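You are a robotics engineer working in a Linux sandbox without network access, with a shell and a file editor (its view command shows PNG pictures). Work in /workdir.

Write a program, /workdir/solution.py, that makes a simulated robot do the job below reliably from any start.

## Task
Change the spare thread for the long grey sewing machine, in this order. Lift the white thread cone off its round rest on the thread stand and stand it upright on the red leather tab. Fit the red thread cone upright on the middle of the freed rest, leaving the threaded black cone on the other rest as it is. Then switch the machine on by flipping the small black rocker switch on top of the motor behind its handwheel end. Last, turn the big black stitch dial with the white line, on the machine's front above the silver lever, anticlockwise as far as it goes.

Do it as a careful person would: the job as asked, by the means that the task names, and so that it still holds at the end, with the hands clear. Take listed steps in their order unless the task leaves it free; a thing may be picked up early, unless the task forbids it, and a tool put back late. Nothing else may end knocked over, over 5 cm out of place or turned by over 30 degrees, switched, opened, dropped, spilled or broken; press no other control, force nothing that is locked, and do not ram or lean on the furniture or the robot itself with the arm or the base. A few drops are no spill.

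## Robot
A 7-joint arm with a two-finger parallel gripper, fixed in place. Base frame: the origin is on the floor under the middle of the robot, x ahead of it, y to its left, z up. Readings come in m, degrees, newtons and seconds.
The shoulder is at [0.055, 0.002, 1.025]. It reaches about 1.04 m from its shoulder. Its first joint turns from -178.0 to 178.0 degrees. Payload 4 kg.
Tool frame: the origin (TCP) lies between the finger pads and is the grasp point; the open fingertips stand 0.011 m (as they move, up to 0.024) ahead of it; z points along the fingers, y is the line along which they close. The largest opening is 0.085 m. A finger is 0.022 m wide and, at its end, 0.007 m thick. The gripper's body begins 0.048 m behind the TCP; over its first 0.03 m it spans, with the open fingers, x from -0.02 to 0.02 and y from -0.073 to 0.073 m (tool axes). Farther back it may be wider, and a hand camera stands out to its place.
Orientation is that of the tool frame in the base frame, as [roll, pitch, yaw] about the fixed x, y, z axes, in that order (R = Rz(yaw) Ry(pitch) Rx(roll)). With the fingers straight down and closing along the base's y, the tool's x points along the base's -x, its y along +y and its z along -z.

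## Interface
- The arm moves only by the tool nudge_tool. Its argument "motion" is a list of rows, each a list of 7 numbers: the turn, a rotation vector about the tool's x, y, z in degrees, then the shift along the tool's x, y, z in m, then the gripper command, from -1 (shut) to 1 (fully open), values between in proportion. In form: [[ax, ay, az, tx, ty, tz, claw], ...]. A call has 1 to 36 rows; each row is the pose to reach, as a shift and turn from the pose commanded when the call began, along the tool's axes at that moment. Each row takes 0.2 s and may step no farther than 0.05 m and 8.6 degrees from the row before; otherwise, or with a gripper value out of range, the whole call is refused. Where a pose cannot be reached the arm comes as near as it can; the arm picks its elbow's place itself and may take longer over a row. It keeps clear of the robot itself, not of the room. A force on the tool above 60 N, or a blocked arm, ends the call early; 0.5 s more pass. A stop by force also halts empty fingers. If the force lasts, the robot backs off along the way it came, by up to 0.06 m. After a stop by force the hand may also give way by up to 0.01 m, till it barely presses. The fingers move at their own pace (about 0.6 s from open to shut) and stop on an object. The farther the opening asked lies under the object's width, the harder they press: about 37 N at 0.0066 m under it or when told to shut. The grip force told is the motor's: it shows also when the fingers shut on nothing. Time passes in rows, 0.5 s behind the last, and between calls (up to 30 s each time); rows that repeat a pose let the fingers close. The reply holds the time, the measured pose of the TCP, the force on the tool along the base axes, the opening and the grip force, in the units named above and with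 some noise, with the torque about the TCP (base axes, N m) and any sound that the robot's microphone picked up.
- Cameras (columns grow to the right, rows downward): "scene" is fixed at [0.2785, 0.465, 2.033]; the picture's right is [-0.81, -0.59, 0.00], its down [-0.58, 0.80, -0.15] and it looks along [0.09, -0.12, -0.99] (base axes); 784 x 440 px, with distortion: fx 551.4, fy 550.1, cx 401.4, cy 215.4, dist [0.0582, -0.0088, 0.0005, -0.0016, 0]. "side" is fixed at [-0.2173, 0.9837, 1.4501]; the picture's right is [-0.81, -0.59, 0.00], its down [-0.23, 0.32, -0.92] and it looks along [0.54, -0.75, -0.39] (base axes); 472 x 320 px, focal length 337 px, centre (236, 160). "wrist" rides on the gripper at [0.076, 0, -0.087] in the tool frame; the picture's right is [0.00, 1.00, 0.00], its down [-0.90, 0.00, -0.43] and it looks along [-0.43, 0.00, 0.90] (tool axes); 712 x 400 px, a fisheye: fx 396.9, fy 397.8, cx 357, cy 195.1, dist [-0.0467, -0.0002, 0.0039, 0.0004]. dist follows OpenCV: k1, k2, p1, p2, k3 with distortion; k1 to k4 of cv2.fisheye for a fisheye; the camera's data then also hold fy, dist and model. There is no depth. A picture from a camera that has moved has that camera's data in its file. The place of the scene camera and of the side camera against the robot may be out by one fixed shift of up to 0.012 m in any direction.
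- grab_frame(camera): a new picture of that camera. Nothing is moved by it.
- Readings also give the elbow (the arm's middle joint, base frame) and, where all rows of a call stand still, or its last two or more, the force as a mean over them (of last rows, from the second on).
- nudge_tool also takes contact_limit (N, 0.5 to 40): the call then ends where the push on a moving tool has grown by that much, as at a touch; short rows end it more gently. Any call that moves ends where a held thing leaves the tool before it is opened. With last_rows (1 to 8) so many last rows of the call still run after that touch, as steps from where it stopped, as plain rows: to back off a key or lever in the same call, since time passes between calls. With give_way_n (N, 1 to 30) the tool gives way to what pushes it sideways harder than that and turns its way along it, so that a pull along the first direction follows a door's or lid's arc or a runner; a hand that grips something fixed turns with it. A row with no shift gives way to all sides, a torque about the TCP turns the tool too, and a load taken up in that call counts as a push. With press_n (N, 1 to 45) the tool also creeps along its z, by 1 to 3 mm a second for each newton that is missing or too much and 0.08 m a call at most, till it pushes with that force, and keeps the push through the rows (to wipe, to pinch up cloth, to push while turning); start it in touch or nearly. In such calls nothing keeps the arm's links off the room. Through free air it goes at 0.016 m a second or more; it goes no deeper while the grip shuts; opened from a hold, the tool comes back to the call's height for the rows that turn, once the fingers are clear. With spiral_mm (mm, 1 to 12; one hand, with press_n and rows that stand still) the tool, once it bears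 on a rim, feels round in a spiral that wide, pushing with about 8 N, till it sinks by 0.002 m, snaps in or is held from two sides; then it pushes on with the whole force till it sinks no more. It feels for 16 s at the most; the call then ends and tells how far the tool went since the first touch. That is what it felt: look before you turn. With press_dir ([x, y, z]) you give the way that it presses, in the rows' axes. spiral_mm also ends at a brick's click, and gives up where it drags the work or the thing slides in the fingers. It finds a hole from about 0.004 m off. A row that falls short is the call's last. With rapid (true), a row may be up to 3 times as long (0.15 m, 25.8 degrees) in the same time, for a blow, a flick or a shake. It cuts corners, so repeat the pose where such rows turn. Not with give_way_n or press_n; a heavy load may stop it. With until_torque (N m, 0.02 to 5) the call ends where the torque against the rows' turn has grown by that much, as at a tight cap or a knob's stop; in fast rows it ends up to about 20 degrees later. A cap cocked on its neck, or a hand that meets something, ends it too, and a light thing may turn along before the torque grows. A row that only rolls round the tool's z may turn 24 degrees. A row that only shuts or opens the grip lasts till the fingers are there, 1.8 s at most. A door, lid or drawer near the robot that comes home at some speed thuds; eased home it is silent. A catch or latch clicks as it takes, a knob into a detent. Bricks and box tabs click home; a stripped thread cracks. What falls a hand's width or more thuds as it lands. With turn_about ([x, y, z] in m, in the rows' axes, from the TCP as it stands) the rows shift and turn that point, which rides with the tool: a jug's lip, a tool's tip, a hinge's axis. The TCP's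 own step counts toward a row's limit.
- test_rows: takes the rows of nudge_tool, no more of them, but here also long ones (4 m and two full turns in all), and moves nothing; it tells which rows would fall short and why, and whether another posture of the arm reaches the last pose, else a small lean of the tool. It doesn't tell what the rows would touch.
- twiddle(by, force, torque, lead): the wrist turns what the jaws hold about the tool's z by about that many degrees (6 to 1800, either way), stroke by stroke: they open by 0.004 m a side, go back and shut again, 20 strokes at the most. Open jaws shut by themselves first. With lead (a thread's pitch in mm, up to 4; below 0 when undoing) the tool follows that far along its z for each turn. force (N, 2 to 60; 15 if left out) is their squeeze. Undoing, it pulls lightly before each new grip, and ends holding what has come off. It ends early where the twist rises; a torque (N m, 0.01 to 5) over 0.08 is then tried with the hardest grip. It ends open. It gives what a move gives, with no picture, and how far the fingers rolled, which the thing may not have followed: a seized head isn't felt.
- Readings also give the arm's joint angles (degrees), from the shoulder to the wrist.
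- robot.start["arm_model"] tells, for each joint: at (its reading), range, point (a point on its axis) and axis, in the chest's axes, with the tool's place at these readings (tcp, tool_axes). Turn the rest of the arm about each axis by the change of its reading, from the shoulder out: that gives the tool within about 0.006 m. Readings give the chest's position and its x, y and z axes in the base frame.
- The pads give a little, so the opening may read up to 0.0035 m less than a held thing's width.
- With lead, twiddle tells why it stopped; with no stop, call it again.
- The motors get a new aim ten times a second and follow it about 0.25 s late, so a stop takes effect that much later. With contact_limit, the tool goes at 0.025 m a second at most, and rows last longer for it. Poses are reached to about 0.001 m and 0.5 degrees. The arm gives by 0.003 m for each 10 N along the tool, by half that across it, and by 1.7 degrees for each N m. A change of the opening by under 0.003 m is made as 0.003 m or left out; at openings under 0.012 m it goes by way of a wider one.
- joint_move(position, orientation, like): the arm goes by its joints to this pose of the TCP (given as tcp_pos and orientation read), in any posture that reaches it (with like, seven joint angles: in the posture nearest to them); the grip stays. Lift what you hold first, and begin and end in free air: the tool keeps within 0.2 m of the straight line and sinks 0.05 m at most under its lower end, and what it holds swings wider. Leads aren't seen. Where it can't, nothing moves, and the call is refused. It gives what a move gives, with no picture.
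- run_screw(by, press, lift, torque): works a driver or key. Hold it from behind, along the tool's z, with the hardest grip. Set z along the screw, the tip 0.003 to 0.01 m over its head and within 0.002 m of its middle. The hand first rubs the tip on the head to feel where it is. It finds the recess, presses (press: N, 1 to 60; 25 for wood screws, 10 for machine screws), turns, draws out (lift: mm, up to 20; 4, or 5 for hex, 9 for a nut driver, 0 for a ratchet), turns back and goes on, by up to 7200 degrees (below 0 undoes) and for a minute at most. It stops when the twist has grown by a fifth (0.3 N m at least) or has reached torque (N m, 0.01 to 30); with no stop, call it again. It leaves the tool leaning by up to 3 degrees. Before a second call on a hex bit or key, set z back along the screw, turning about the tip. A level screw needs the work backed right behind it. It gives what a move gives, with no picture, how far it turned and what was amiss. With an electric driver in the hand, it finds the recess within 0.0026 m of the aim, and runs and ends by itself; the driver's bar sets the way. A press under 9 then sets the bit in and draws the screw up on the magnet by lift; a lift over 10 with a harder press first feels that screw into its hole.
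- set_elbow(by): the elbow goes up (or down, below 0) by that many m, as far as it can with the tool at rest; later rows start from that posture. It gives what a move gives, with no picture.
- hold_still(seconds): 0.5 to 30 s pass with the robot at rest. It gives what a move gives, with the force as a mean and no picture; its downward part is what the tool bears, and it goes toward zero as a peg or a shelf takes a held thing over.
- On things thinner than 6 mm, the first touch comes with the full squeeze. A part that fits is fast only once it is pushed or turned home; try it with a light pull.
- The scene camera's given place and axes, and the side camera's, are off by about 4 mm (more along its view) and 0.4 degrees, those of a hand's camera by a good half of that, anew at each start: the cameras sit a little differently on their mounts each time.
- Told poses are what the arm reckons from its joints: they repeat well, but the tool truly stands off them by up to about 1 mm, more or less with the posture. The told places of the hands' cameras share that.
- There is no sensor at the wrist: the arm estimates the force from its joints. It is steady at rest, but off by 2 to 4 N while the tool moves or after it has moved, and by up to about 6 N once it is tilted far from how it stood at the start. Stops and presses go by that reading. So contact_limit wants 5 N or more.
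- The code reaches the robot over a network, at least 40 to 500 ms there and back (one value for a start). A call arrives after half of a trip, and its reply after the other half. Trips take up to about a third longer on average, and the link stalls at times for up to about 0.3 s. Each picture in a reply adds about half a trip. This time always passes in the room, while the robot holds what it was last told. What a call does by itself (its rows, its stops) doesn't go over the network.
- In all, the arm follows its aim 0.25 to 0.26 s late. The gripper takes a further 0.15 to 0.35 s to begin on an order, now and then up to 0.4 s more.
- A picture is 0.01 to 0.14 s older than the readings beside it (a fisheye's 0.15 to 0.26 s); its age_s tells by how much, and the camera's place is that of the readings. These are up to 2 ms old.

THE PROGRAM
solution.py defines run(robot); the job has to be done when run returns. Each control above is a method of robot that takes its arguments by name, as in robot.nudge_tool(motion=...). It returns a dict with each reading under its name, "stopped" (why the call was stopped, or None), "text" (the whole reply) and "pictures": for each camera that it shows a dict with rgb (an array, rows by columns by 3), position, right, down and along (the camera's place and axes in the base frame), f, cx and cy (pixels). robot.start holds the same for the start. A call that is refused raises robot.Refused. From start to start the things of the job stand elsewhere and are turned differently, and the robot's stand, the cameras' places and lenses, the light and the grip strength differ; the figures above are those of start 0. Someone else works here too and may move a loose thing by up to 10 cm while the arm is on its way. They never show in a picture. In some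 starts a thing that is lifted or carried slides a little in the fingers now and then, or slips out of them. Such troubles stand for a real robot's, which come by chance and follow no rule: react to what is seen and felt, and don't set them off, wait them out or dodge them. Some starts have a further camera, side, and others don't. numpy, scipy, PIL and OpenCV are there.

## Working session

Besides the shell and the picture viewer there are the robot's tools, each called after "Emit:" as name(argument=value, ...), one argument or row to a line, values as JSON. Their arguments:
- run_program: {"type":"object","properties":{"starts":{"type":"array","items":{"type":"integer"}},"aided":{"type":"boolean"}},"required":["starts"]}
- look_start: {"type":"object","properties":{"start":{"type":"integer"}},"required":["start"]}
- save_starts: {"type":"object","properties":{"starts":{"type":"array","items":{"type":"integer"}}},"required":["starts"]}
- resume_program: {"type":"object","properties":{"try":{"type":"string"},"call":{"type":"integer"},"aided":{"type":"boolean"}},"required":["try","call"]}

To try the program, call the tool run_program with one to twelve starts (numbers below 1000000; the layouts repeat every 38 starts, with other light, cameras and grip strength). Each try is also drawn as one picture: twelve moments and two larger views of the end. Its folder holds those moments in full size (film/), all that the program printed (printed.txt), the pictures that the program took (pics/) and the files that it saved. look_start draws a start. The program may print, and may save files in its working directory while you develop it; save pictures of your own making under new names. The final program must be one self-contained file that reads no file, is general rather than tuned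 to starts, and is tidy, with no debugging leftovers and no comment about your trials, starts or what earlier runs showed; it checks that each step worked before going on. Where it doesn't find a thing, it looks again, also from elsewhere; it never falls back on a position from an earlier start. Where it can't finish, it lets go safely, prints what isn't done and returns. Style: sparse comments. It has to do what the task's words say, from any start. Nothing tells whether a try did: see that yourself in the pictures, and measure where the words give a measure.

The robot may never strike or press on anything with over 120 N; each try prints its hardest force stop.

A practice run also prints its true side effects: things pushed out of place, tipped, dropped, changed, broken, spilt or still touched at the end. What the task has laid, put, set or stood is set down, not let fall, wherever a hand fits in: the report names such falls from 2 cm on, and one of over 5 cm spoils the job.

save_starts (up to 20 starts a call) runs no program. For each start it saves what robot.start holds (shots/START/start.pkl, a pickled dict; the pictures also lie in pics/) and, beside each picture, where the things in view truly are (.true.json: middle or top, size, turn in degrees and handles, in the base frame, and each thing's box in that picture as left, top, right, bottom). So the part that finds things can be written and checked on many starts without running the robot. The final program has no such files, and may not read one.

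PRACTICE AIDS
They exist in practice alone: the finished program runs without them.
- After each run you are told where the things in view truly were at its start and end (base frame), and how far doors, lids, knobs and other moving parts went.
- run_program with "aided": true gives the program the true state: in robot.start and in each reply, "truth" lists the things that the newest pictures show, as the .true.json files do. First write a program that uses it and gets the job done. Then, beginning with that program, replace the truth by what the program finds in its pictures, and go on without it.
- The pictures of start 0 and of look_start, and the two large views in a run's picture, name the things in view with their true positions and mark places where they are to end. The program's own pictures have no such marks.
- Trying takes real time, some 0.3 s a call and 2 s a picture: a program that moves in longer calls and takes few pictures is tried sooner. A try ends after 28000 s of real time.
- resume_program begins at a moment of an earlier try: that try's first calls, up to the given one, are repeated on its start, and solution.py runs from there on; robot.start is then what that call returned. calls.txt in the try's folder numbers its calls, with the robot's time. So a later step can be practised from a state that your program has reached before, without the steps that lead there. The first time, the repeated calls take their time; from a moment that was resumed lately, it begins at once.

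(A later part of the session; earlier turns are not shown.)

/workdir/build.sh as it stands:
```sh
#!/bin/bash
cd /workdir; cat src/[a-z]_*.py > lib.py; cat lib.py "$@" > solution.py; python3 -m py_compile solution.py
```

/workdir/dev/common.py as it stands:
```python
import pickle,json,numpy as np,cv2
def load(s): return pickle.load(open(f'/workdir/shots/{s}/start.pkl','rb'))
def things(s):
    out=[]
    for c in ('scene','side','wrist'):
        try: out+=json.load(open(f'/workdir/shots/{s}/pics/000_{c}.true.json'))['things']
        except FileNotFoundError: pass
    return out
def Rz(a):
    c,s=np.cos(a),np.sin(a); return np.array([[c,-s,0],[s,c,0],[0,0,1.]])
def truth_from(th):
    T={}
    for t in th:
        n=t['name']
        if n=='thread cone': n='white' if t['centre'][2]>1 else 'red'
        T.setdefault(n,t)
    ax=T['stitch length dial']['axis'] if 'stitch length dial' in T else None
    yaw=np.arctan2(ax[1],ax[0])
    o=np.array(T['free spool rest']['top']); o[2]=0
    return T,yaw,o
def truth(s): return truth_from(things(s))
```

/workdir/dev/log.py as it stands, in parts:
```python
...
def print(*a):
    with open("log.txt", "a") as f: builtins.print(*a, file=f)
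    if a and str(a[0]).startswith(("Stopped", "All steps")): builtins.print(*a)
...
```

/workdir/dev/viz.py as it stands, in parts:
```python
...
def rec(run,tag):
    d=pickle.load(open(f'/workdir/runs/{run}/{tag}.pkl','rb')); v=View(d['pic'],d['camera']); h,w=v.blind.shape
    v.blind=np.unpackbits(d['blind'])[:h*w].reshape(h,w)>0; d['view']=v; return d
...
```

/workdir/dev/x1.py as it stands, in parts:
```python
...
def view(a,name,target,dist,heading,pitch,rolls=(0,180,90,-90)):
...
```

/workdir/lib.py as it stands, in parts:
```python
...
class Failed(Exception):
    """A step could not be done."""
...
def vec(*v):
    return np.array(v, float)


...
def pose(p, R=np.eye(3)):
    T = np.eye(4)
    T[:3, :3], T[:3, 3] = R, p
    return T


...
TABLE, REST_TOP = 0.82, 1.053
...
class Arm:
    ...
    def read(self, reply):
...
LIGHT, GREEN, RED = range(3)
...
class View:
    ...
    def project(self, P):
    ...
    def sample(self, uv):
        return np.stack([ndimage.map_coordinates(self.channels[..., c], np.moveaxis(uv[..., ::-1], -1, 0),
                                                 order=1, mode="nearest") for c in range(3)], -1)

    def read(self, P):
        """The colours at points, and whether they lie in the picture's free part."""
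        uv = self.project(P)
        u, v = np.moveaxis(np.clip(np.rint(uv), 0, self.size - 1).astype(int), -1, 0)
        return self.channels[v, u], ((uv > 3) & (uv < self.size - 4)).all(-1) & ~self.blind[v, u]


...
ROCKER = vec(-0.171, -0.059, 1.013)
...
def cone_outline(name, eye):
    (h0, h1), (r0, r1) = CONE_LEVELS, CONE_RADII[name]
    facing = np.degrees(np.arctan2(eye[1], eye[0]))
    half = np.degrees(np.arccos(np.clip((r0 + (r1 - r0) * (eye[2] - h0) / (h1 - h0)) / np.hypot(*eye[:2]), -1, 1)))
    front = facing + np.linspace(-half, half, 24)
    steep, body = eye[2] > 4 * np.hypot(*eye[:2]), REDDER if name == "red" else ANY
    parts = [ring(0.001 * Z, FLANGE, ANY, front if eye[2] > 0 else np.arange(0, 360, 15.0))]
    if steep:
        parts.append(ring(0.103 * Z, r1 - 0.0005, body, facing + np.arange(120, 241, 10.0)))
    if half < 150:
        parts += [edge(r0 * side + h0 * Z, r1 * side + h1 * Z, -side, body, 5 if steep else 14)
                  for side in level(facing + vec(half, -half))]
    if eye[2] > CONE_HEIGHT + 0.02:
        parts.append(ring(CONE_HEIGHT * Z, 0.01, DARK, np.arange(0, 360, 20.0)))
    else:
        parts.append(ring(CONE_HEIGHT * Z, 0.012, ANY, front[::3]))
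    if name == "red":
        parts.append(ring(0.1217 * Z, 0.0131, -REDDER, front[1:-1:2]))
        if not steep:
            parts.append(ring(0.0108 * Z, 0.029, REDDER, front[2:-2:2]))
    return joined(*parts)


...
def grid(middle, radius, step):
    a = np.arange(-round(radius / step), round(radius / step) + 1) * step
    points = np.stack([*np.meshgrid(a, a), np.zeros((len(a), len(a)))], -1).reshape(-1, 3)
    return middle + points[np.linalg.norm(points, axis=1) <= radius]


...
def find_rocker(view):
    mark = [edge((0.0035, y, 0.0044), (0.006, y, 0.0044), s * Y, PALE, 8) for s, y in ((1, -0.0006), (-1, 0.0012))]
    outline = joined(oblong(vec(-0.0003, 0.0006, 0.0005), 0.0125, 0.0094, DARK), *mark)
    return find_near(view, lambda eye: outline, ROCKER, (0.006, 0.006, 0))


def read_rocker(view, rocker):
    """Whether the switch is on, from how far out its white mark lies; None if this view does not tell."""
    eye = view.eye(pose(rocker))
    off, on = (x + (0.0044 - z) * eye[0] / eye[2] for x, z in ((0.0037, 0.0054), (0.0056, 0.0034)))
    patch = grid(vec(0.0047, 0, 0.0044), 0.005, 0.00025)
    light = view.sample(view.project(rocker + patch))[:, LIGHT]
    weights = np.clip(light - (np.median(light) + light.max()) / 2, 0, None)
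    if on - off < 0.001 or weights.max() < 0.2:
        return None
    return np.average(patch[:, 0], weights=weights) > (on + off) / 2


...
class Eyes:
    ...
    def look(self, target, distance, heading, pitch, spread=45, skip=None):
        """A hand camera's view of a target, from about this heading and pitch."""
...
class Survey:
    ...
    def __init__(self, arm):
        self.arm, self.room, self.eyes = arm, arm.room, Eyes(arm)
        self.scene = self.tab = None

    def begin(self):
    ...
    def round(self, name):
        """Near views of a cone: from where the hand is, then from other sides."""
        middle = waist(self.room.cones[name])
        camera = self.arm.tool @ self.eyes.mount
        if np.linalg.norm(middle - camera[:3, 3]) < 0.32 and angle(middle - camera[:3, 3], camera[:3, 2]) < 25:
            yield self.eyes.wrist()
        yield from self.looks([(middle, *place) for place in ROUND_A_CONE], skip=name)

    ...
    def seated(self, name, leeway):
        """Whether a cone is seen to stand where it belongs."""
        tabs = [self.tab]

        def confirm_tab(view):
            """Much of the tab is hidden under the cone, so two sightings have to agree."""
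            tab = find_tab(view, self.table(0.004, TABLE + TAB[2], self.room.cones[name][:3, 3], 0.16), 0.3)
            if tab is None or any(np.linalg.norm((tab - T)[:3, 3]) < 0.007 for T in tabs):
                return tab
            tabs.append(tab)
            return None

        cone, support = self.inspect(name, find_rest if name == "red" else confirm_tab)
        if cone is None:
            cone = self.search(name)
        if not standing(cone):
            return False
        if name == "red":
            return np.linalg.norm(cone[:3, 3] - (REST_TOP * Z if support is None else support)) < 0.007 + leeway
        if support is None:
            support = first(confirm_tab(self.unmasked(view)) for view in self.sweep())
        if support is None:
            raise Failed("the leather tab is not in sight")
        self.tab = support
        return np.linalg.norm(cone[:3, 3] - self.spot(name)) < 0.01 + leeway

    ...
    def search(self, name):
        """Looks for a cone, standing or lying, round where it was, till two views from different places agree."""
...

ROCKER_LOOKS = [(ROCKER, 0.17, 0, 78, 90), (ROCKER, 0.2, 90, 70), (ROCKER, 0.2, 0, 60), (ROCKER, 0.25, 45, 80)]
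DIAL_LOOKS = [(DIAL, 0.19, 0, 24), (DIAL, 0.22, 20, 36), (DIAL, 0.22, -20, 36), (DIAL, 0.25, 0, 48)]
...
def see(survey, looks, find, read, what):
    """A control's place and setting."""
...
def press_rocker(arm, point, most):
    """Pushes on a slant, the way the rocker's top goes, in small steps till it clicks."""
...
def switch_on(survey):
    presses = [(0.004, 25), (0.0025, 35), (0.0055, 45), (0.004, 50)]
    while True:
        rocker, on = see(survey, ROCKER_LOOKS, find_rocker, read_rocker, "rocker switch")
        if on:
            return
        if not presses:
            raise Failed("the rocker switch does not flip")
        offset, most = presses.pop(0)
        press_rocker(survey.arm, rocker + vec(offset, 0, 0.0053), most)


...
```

View /workdir/v/a.png

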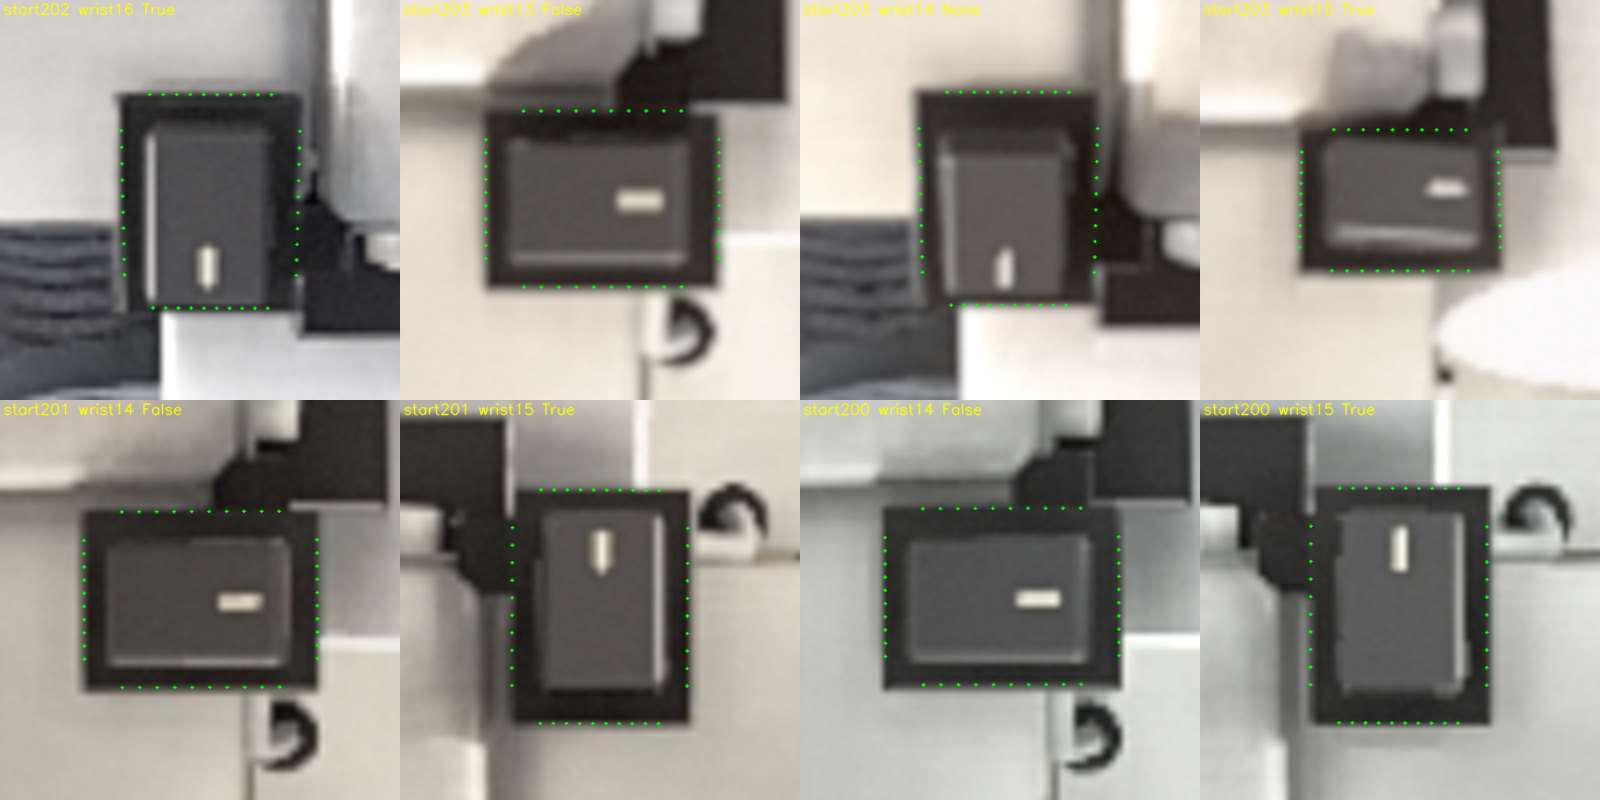

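```bash
cd /workdir; cat > /tmp/a.py <<'EOF'
import sys,re,os; sys.path.insert(0,'/workdir/dev')
from viz import *
rows=[]
for lp in sorted(glob.glob('/workdir/runs/*/log.txt')):
    run=lp.split('/')[-2]; on=False
    for l in open(lp):
        if 'heard' in l and 'click' in l and started: on=True
        if l.startswith('   0.0'): started=False
        if 'switch_on' in l: started=True
        if 'turn_dial' in l: break
        m=re.search(r'find_rocker (wrist\d+)',l)
        if m and os.path.exists(f'/workdir/runs/{run}/{m.group(1)}.pkl'):
            try: d=rec(run,m.group(1))
            except Exception as e: continue
            v=d['view']; p=find_rocker(v)
            if p is None: print(run,'none'); continue
            eye=v.eye(pose(p))
            patch = grid(vec(0.0047, 0, 0.0044), 0.005, 0.00025)
            light = v.sample(v.project(p + patch))[:, LIGHT]
            w = np.clip(light - (np.median(light) + light.max()) / 2, 0, None)
            x=np.average(patch[:,0],weights=w)
            off, o = (xx + (0.0044 - z) * eye[0] / eye[2] for xx, z in ((0.0037, 0.0054), (0.0056, 0.0034)))
            rows.append((eye[0]/eye[2],eye[1]/eye[2],on,x*1e3,off*1e3,o*1e3,w.max(),run))
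for st in (False,True):
    R=[r for r in rows if r[2]==st]
    print('state',st,len(R))
    for key in sorted({(round(r[0],1)+0.,round(r[1],1)+0.) for r in R}):
        S=[r for r in R if (round(r[0],1),round(r[1],1))==key]; x=np.array([r[3] for r in S])
        print('  ',key,len(S),'x mean %.2f min %.2f max %.2f'%(x.mean(),x.min(),x.max()),'model off %.2f on %.2f'%S[0][4:6],'w min %.2f'%min(r[6] for r in S))
EOF
python3 /tmp/a.py
```

```text
state False 53
   (np.float64(-0.4), np.float64(0.0)) 1 x mean 5.20 min 5.20 max 5.20 model off 4.14 on 5.16 w min 0.60
   (np.float64(-0.2), np.float64(0.0)) 4 x mean 4.16 min 4.07 max 4.29 model off 3.91 on 5.39 w min 0.51
   (np.float64(-0.2), np.float64(0.1)) 3 x mean 4.14 min 4.05 max 4.26 model off 3.88 on 5.42 w min 0.57
   (np.float64(-0.1), np.float64(0.1)) 1 x mean 3.94 min 3.94 max 3.94 model off 3.85 on 5.45 w min 0.59
   (np.float64(-0.1), np.float64(0.2)) 1 x mean 4.09 min 4.09 max 4.09 model off 3.84 on 5.46 w min 0.53
   (np.float64(0.0), np.float64(0.0)) 43 x mean 3.64 min 3.46 max 3.84 model off 3.70 on 5.60 w min 0.52
state True 45
   (np.float64(-0.7), np.float64(0.0)) 2 x mean 6.52 min 6.40 max 6.64 model off 4.43 on 4.87 w min 0.52
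   (np.float64(-0.5), np.float64(0.0)) 1 x mean 5.90 min 5.90 max 5.90 model off 4.15 on 5.15 w min 0.51
   (np.float64(-0.4), np.float64(0.0)) 7 x mean 5.80 min 5.57 max 6.01 model off 4.13 on 5.17 w min 0.48
   (np.float64(-0.2), np.float64(0.0)) 4 x mean 5.58 min 5.50 max 5.72 model off 3.91 on 5.39 w min 0.51
   (np.float64(-0.2), np.float64(0.1)) 2 x mean 5.53 min 5.40 max 5.66 model off 3.85 on 5.45 w min 0.54
   (np.float64(-0.2), np.float64(0.2)) 1 x mean 5.56 min 5.56 max 5.56 model off 3.85 on 5.45 w min 0.53
   (np.float64(-0.1), np.float64(0.2)) 6 x mean 5.65 min 5.48 max 5.77 model off 3.85 on 5.45 w min 0.49
   (np.float64(0.0), np.float64(-0.4)) 2 x mean 5.59 min 5.42 max 5.75 model off 3.71 on 5.59 w min 0.40
   (np.float64(0.0), np.float64(0.0)) 19 x mean 5.52 min 5.39 max 5.65 model off 3.70 on 5.60 w min 0.51
   (np.float64(0.1), np.float64(-0.4)) 1 x mean 5.57 min 5.57 max 5.57 model off 3.60 on 5.70 w min 0.50
```

```bash
cd /workdir; cut -c1-200 runs/025_start204/log.txt | sed -n 1,75p; grep REFUSED runs/025_start207/log.txt
```

```text
   0.0   fit_bench  share 1.00 = [553.6,555.1,-4.0]@-0.1 [0.3s]
   0.0   find_cone  red share 0.86 = [-95.5,-361.8,820.0]@0.0 [0.6s]
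   0.0   find_tab  share 0.88 = [-317.2,-226.1,823.0]@147.6 [0.1s]
  21.6   travel len 3.2 legs 3 to [-251.9,-330.8,1157.4] z [-0.    0.58 -0.81] = True [0.0s]
  23.0   fit_bench wrist02 share 0.87 = [9.3,6.9,0.0]@0.1 [0.4s]
  33.6   travel len 2.4 legs 2 to [-30.7,-81.9,1248.8] z [ 0.43  0.45 -0.78] = True [0.0s]
  35.0   find_cone wrist03 white share 0.89 = [-2.6,-1.8,1053.0]@0.0 [0.4s]
  35.0   find_rest wrist03 share 0.86 = [-1.8,-1.0,1053.0] [0.1s]
  35.0 bench [565.2,564.7,0.0]@-0.0 tab in base [247.8,338.8,823.0]@147.5 red in base [469.4,202.9,820.0]@-0.0
  35.0 > pick white
  50.9   travel len 3.0 legs 2 to [-76.7,-44.4,1153.2] z [ 0.75  0.43 -0.5 ] = True [0.0s]
  52.3   find_cone wrist04 white share 0.99 = [-1.4,0.7,1053.0]@0.0 [0.1s]
  56.0   find_cone wrist05 white share 0.91 = [-1.1,0.8,1053.0]@0.0 [0.1s]
  61.2   hold gap 0.0468 force 28.3 in tool [-43.6,-0.0,24.3] = None [0.0s]
  65.3 > put 
  73.6   travel len 2.1 legs 2 to [-371.7,-203.3,972.9] z [ 0.87 -0.   -0.5 ] = True [0.0s]
  75.0   find_cone wrist06 red share 0.76 = None [0.4s]
  75.0   find_tab wrist06 share 0.00 = None [0.0s]
  75.0   find_cone scene07 red share 0.86 = [-95.6,-361.9,820.0]@0.0 [0.6s]
  75.0   find_tab scene07 share 0.81 = [-318.5,-226.0,823.0]@148.4 [0.1s]
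  90.8   * stopped in row 13: the force on the tool changed by as much as was asked; the commanded pose now lies on the row's line, as far along as the tool got [] F [3.7, 0.4, -0.8] M [-0.14, 0.21, 0
  92.5   * stopped in row 4: the force on the tool changed by as much as was asked; the commanded pose now lies on the row's line, as far along as the tool got [] F [3.7, 0.3, -0.6] M [-0.14, 0.26, 0.
  92.5   lower spot [-318.5,-226.0,823.0] foot [-319.0,-225.8,823.1]@-30.0 F [ 3.7  0.3 -0.6] = True [0.0s]
 100.2   find_cone wrist08 white share 0.97 = [-318.5,-225.7,821.5]@0.0 [0.4s]
 100.2   find_tab wrist08 share 0.85 = [-320.0,-226.4,823.0]@146.6 [0.1s]
 100.2   seated white = True [0.6s]
 100.2 > pick red
 124.7   travel len 4.5 legs 3 to [-95.9,-448.6,989.6] z [ 0.    0.87 -0.5 ] = True [0.0s]
 126.1   find_cone wrist09 red share 0.90 = [-96.5,-359.4,820.0]@0.0 [0.1s]
 129.9   find_cone wrist10 red share 0.91 = [-96.7,-359.1,820.0]@0.0 [0.1s]
 133.5   find_cone wrist11 red share 0.96 = [-97.0,-359.5,820.0]@0.0 [0.1s]
 138.8   hold gap 0.0528 force 29.3 in tool [-43.4,0.1,25.1] = None [0.0s]
 142.3 > put 
 144.7   * the held thing left the tool; the commanded pose is now the measured one ['heard: thud'] F [3.9, 0.5, -1.5] M [0.04, 0.46, 0.47] z 1.0076
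 144.7   * gap 0.0528 -> 0.0
 144.7 !! travel Dropped [-82.9,-299.0,957.5]@5.1
 144.7 !! put Dropped [-82.9,-299.0,957.5]@5.1
 144.7 > recover [-82.9,-299.0,957.5]@5.1
 150.6 > search red
 152.0   find_cone wrist12 red share 0.00 = None [0.0s]
 152.0   find_cone wrist12 red share 0.86 = [-84.9,-319.0,820.0]@0.0 [0.3s]
 152.0   find_cone wrist12 red lying share 0.20 = None [0.3s]
 152.0   find_cone scene13 red share 0.00 = None [0.0s]
 152.0   find_cone scene13 red share 0.83 = [-83.3,-324.9,820.0]@0.0 [0.4s]
 152.0 > pick red
 160.6   travel len 0.3 legs 1 to [-83.4,-411.5,989.8] z [ 0.    0.87 -0.5 ] = True [0.0s]
 162.1   find_cone wrist14 red share 0.88 = [-84.5,-322.8,820.0]@0.0 [0.1s]
 165.8   find_cone wrist15 red share 0.93 = [-84.4,-322.3,820.0]@0.0 [0.1s]
 169.5   find_cone wrist16 red share 0.95 = [-84.5,-322.6,820.0]@0.0 [0.1s]
 174.2   hold gap 0.0516 force 29.6 in tool [-43.1,-0.1,25.5] = None [0.0s]
 177.7 > put 
 186.3   travel len 2.1 legs 3 to [-0.1,-0.3,1228.0] z [ 0.43  0.75 -0.51] = True [0.0s]
 198.4   * stopped in row 15: the force on the tool changed by as much as was asked; the commanded pose now lies on the row's line, as far along as the tool got [] F [4.0, 0.9, -0.4] M [-0.18, 0.4, 0.
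 200.5   * stopped in row 6: the force on the tool changed by as much as was asked; the commanded pose now lies on the row's line, as far along as the tool got [] F [3.7, 0.6, -0.1] M [-0.06, 0.35, 0.
 200.5   lower spot [0.0,0.0,1053.0] foot [0.7,0.6,1052.6]@-29.9 F [ 3.7  0.6 -0.1] = True [0.0s]
 208.1   find_cone wrist17 red share 0.88 = [0.1,0.6,1053.0]@0.0 [0.4s]
 208.1   find_rest wrist17 share 0.93 = [-0.1,-0.1,1053.0] [0.0s]
 208.1   seated red = True [0.5s]
 208.1 > switch_on 
 212.8   travel len 0.9 legs 1 to [-173.1,-89.4,1070.1] z [-0.    0.43 -0.9 ] = True [0.0s]
 214.2   find_rocker wrist18 share 0.93 = [-171.5,-58.6,1013.0] [0.0s]
 214.2   read_rocker wrist18 share 0.00 = False [0.0s]
 223.8   travel len 1.4 legs 1 to [-168.1,-58.3,1102.9] z [ 0.34  0.   -0.94] = True [0.0s]
 232.7   *  ['heard: click'] F [0.1, -0.2, 6.2] M [-0.03, 0.19, 0.12] z 1.0427
 241.5   travel len 1.3 legs 1 to [-166.7,-60.8,1078.6] z [-0.03  0.   -1.  ] = True [0.0s]
 242.9   find_rocker wrist19 share 0.95 = [-171.5,-58.1,1013.0] [0.0s]
 242.9   read_rocker wrist19 share 0.00 = True [0.0s]
 242.9 > turn_dial 
 262.2   travel len 3.6 legs 4 to [-383.6,7.1,984.8] z [ 0.65  0.   -0.76] = True [0.0s]
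 263.6   find_dial wrist20 share 0.83 = [-325.0,10.0,925.5] [0.1s]
 263.6   read_dial wrist20 share 0.00 = -0.45 [0.0s]
 271.7   travel len 0.9 legs 1 to [-399.9,-3.2,943.7] z [ 0.96  0.15 -0.22] = True [0.0s]
 296.3   travel len 0.9 legs 1 to [-383.6,7.6,984.7] z [ 0.65 -0.   -0.76] = True [0.0s]
 297.7   find_dial wrist21 share 0.83 = [-325.0,10.2,926.0] [0.0s]
 297.7   read_dial wrist21 share 0.00 = 61.47 [0.0s]
  59.2   REFUSED it found no way there; nothing moved from [  21.   35.  -57.   68. -113.  -41.  135.] [563.0,566.2,1227.7] to [ 21.  27. -49.  83. -84.  -0. 112.] [444.9,637.5,1289.1]
 119.4   REFUSED it found no way there; nothing moved from [ -4.  30. -78. 108. -63.  12.  99.] [247.2,557.4,1173.0] to [ 14.  37. -66.  80. -82. -36. 108.] [565.6,567.1,1227.5]
```

View /workdir/runs/025_start204/film.png

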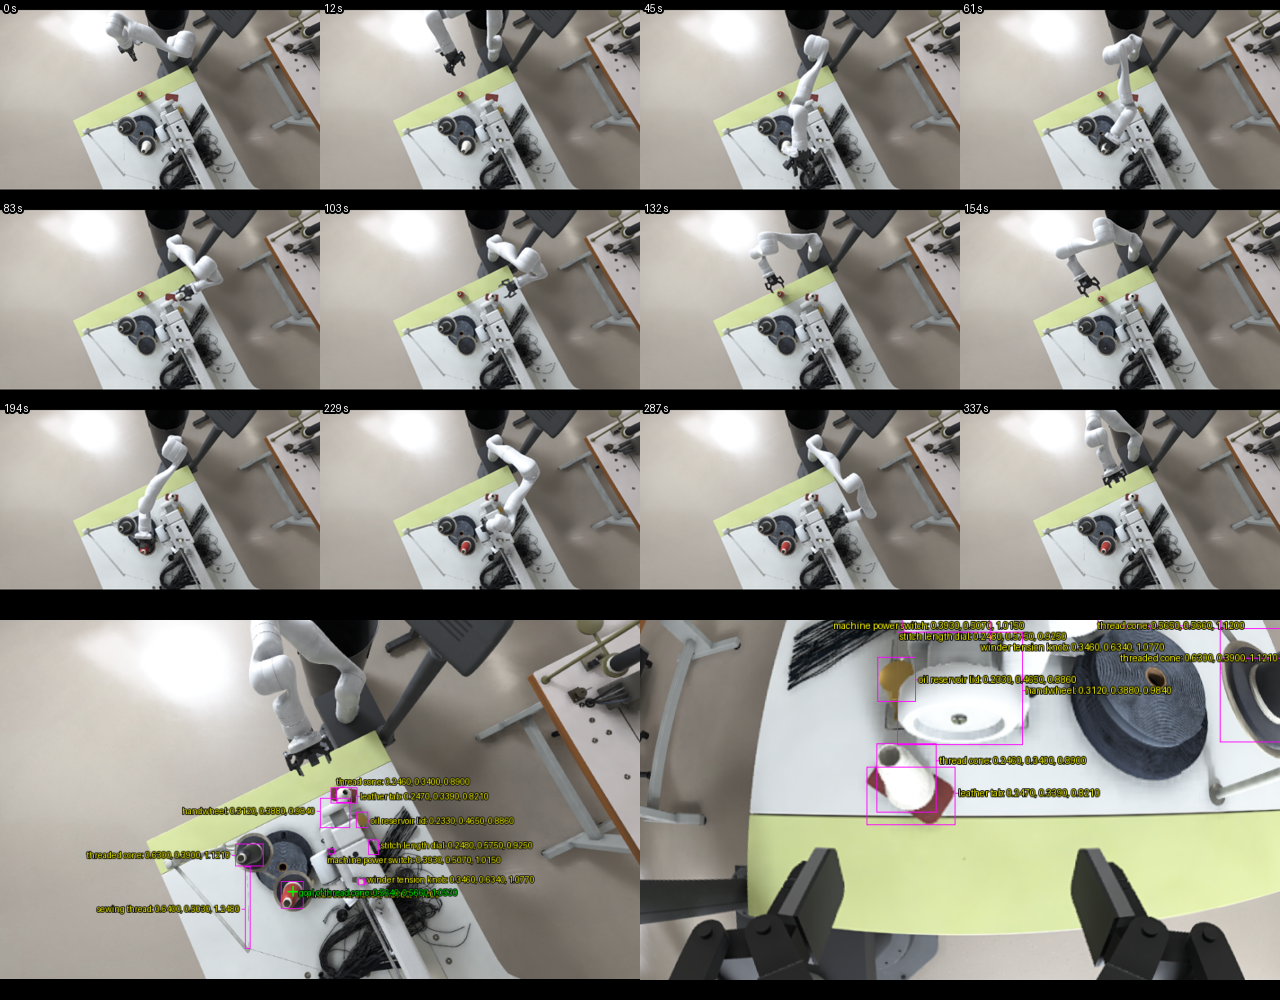

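```bash
cd /workdir; python3 - <<'EOF'
def sub(p,a,b):
    s=open(p).read(); assert s.count(a)==1,(p,a); open(p,'w').write(s.replace(a,b))
sub('src/f_find.py','''    """Whether the switch is on, from how far out its white mark lies; None if this view does not tell."""
    eye = view.eye(pose(rocker))
    off, on = (x + (0.0044 - z) * eye[0] / eye[2] for x, z in ((0.0037, 0.0054), (0.0056, 0.0034)))
    patch''','''    """Whether the switch is on, from how far out its white mark lies; a view along the rocker does not tell."""
    eye = view.eye(pose(rocker))
    patch''')
sub('src/f_find.py','''    if on - off < 0.001 or weights.max() < 0.2:
        return None
    return np.average(patch[:, 0], weights=weights) > (on + off) / 2
''','''    if abs(eye[0]) > 0.25 * eye[2] or weights.max() < 0.2:
        return None
    return np.average(patch[:, 0], weights=weights) > 0.0048
''')
sub('src/j_controls.py','''ROCKER_LOOKS = [(ROCKER, 0.17, 0, 78, 90), (ROCKER, 0.2, 90, 70), (ROCKER, 0.2, 0, 60), (ROCKER, 0.25, 45, 80)]''',
'''ROCKER_LOOKS = [(ROCKER, 0.17, 90, 90, 90), (ROCKER, 0.2, 90, 72, 30), (ROCKER, 0.22, 90, 90), (ROCKER, 0.26, 90, 84)]''')
sub('src/j_controls.py','''    presses = [(0.004, 25), (0.0025, 35), (0.0055, 45), (0.004, 50)]
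    while True:
        rocker, on = see(survey, ROCKER_LOOKS, find_rocker, read_rocker, "rocker switch")
        if on:
            return
        if not presses:
            raise Failed("the rocker switch does not flip")
        offset, most = presses.pop(0)
        press_rocker(survey.arm, rocker + vec(offset, 0, 0.0053), most)
''','''    def look():
        return see(survey, ROCKER_LOOKS, find_rocker, read_rocker, "rocker switch")

    rocker, _ = look()
    for offset, most in ((0.004, 25), (0.0025, 35), (0.0055, 45), (0.004, 50)):
        press_rocker(survey.arm, rocker + vec(offset, 0, 0.0053), most)
        rocker, on = look()
        if on:
            return
    raise Failed("the rocker switch does not flip")
''')
sub('src/h_survey.py','''        self.scene = self.tab = None
''','''        self.scene, self.tab, self.rest = None, None, REST_TOP * Z
''')
sub('src/h_survey.py','''        if name == "red":
            return REST_TOP * Z
''','''        if name == "red":
            return self.rest
''')
sub('src/h_survey.py','''            return np.linalg.norm(cone[:3, 3] - (REST_TOP * Z if support is None else support)) < 0.007 + leeway
''','''            self.rest = self.rest if support is None else support
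            return np.linalg.norm(cone[:3, 3] - self.rest) < 0.007 + leeway
''')
EOF
./build.sh dev/log.py; awk 'length>120' lib.py; ls dev; sed -n 1,40p dev/common.py
```

```text
ba.py
base.py
brief.sh
common.py
dry.sh
fake.py
fing.py
geo.py
hooks.py
lay.py
log.py
m.py
meas.py
mont.py
moved.py
odd.py
ortho.py
rb.sh
refuse.py
summ.py
t1.py
t10.py
t11.py
t12.py
t13.py
t14.py
t15.py
t2.py
t3.py
t4.py
t5.py
t6.py
t7.py
t8.py
t9.py
topple.py
viz.py
x1.py
x2.py
x3.py
x4.py
x5.py
x6.py
x7.py
zoom.py
import pickle,json,numpy as np,cv2
def load(s): return pickle.load(open(f'/workdir/shots/{s}/start.pkl','rb'))
def things(s):
    out=[]
    for c in ('scene','side','wrist'):
        try: out+=json.load(open(f'/workdir/shots/{s}/pics/000_{c}.true.json'))['things']
        except FileNotFoundError: pass
    return out
def Rz(a):
    c,s=np.cos(a),np.sin(a); return np.array([[c,-s,0],[s,c,0],[0,0,1.]])
def truth_from(th):
    T={}
    for t in th:
        n=t['name']
        if n=='thread cone': n='white' if t['centre'][2]>1 else 'red'
        T.setdefault(n,t)
    ax=T['stitch length dial']['axis'] if 'stitch length dial' in T else None
    yaw=np.arctan2(ax[1],ax[0])
    o=np.array(T['free spool rest']['top']); o[2]=0
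    return T,yaw,o
def truth(s): return truth_from(things(s))
```

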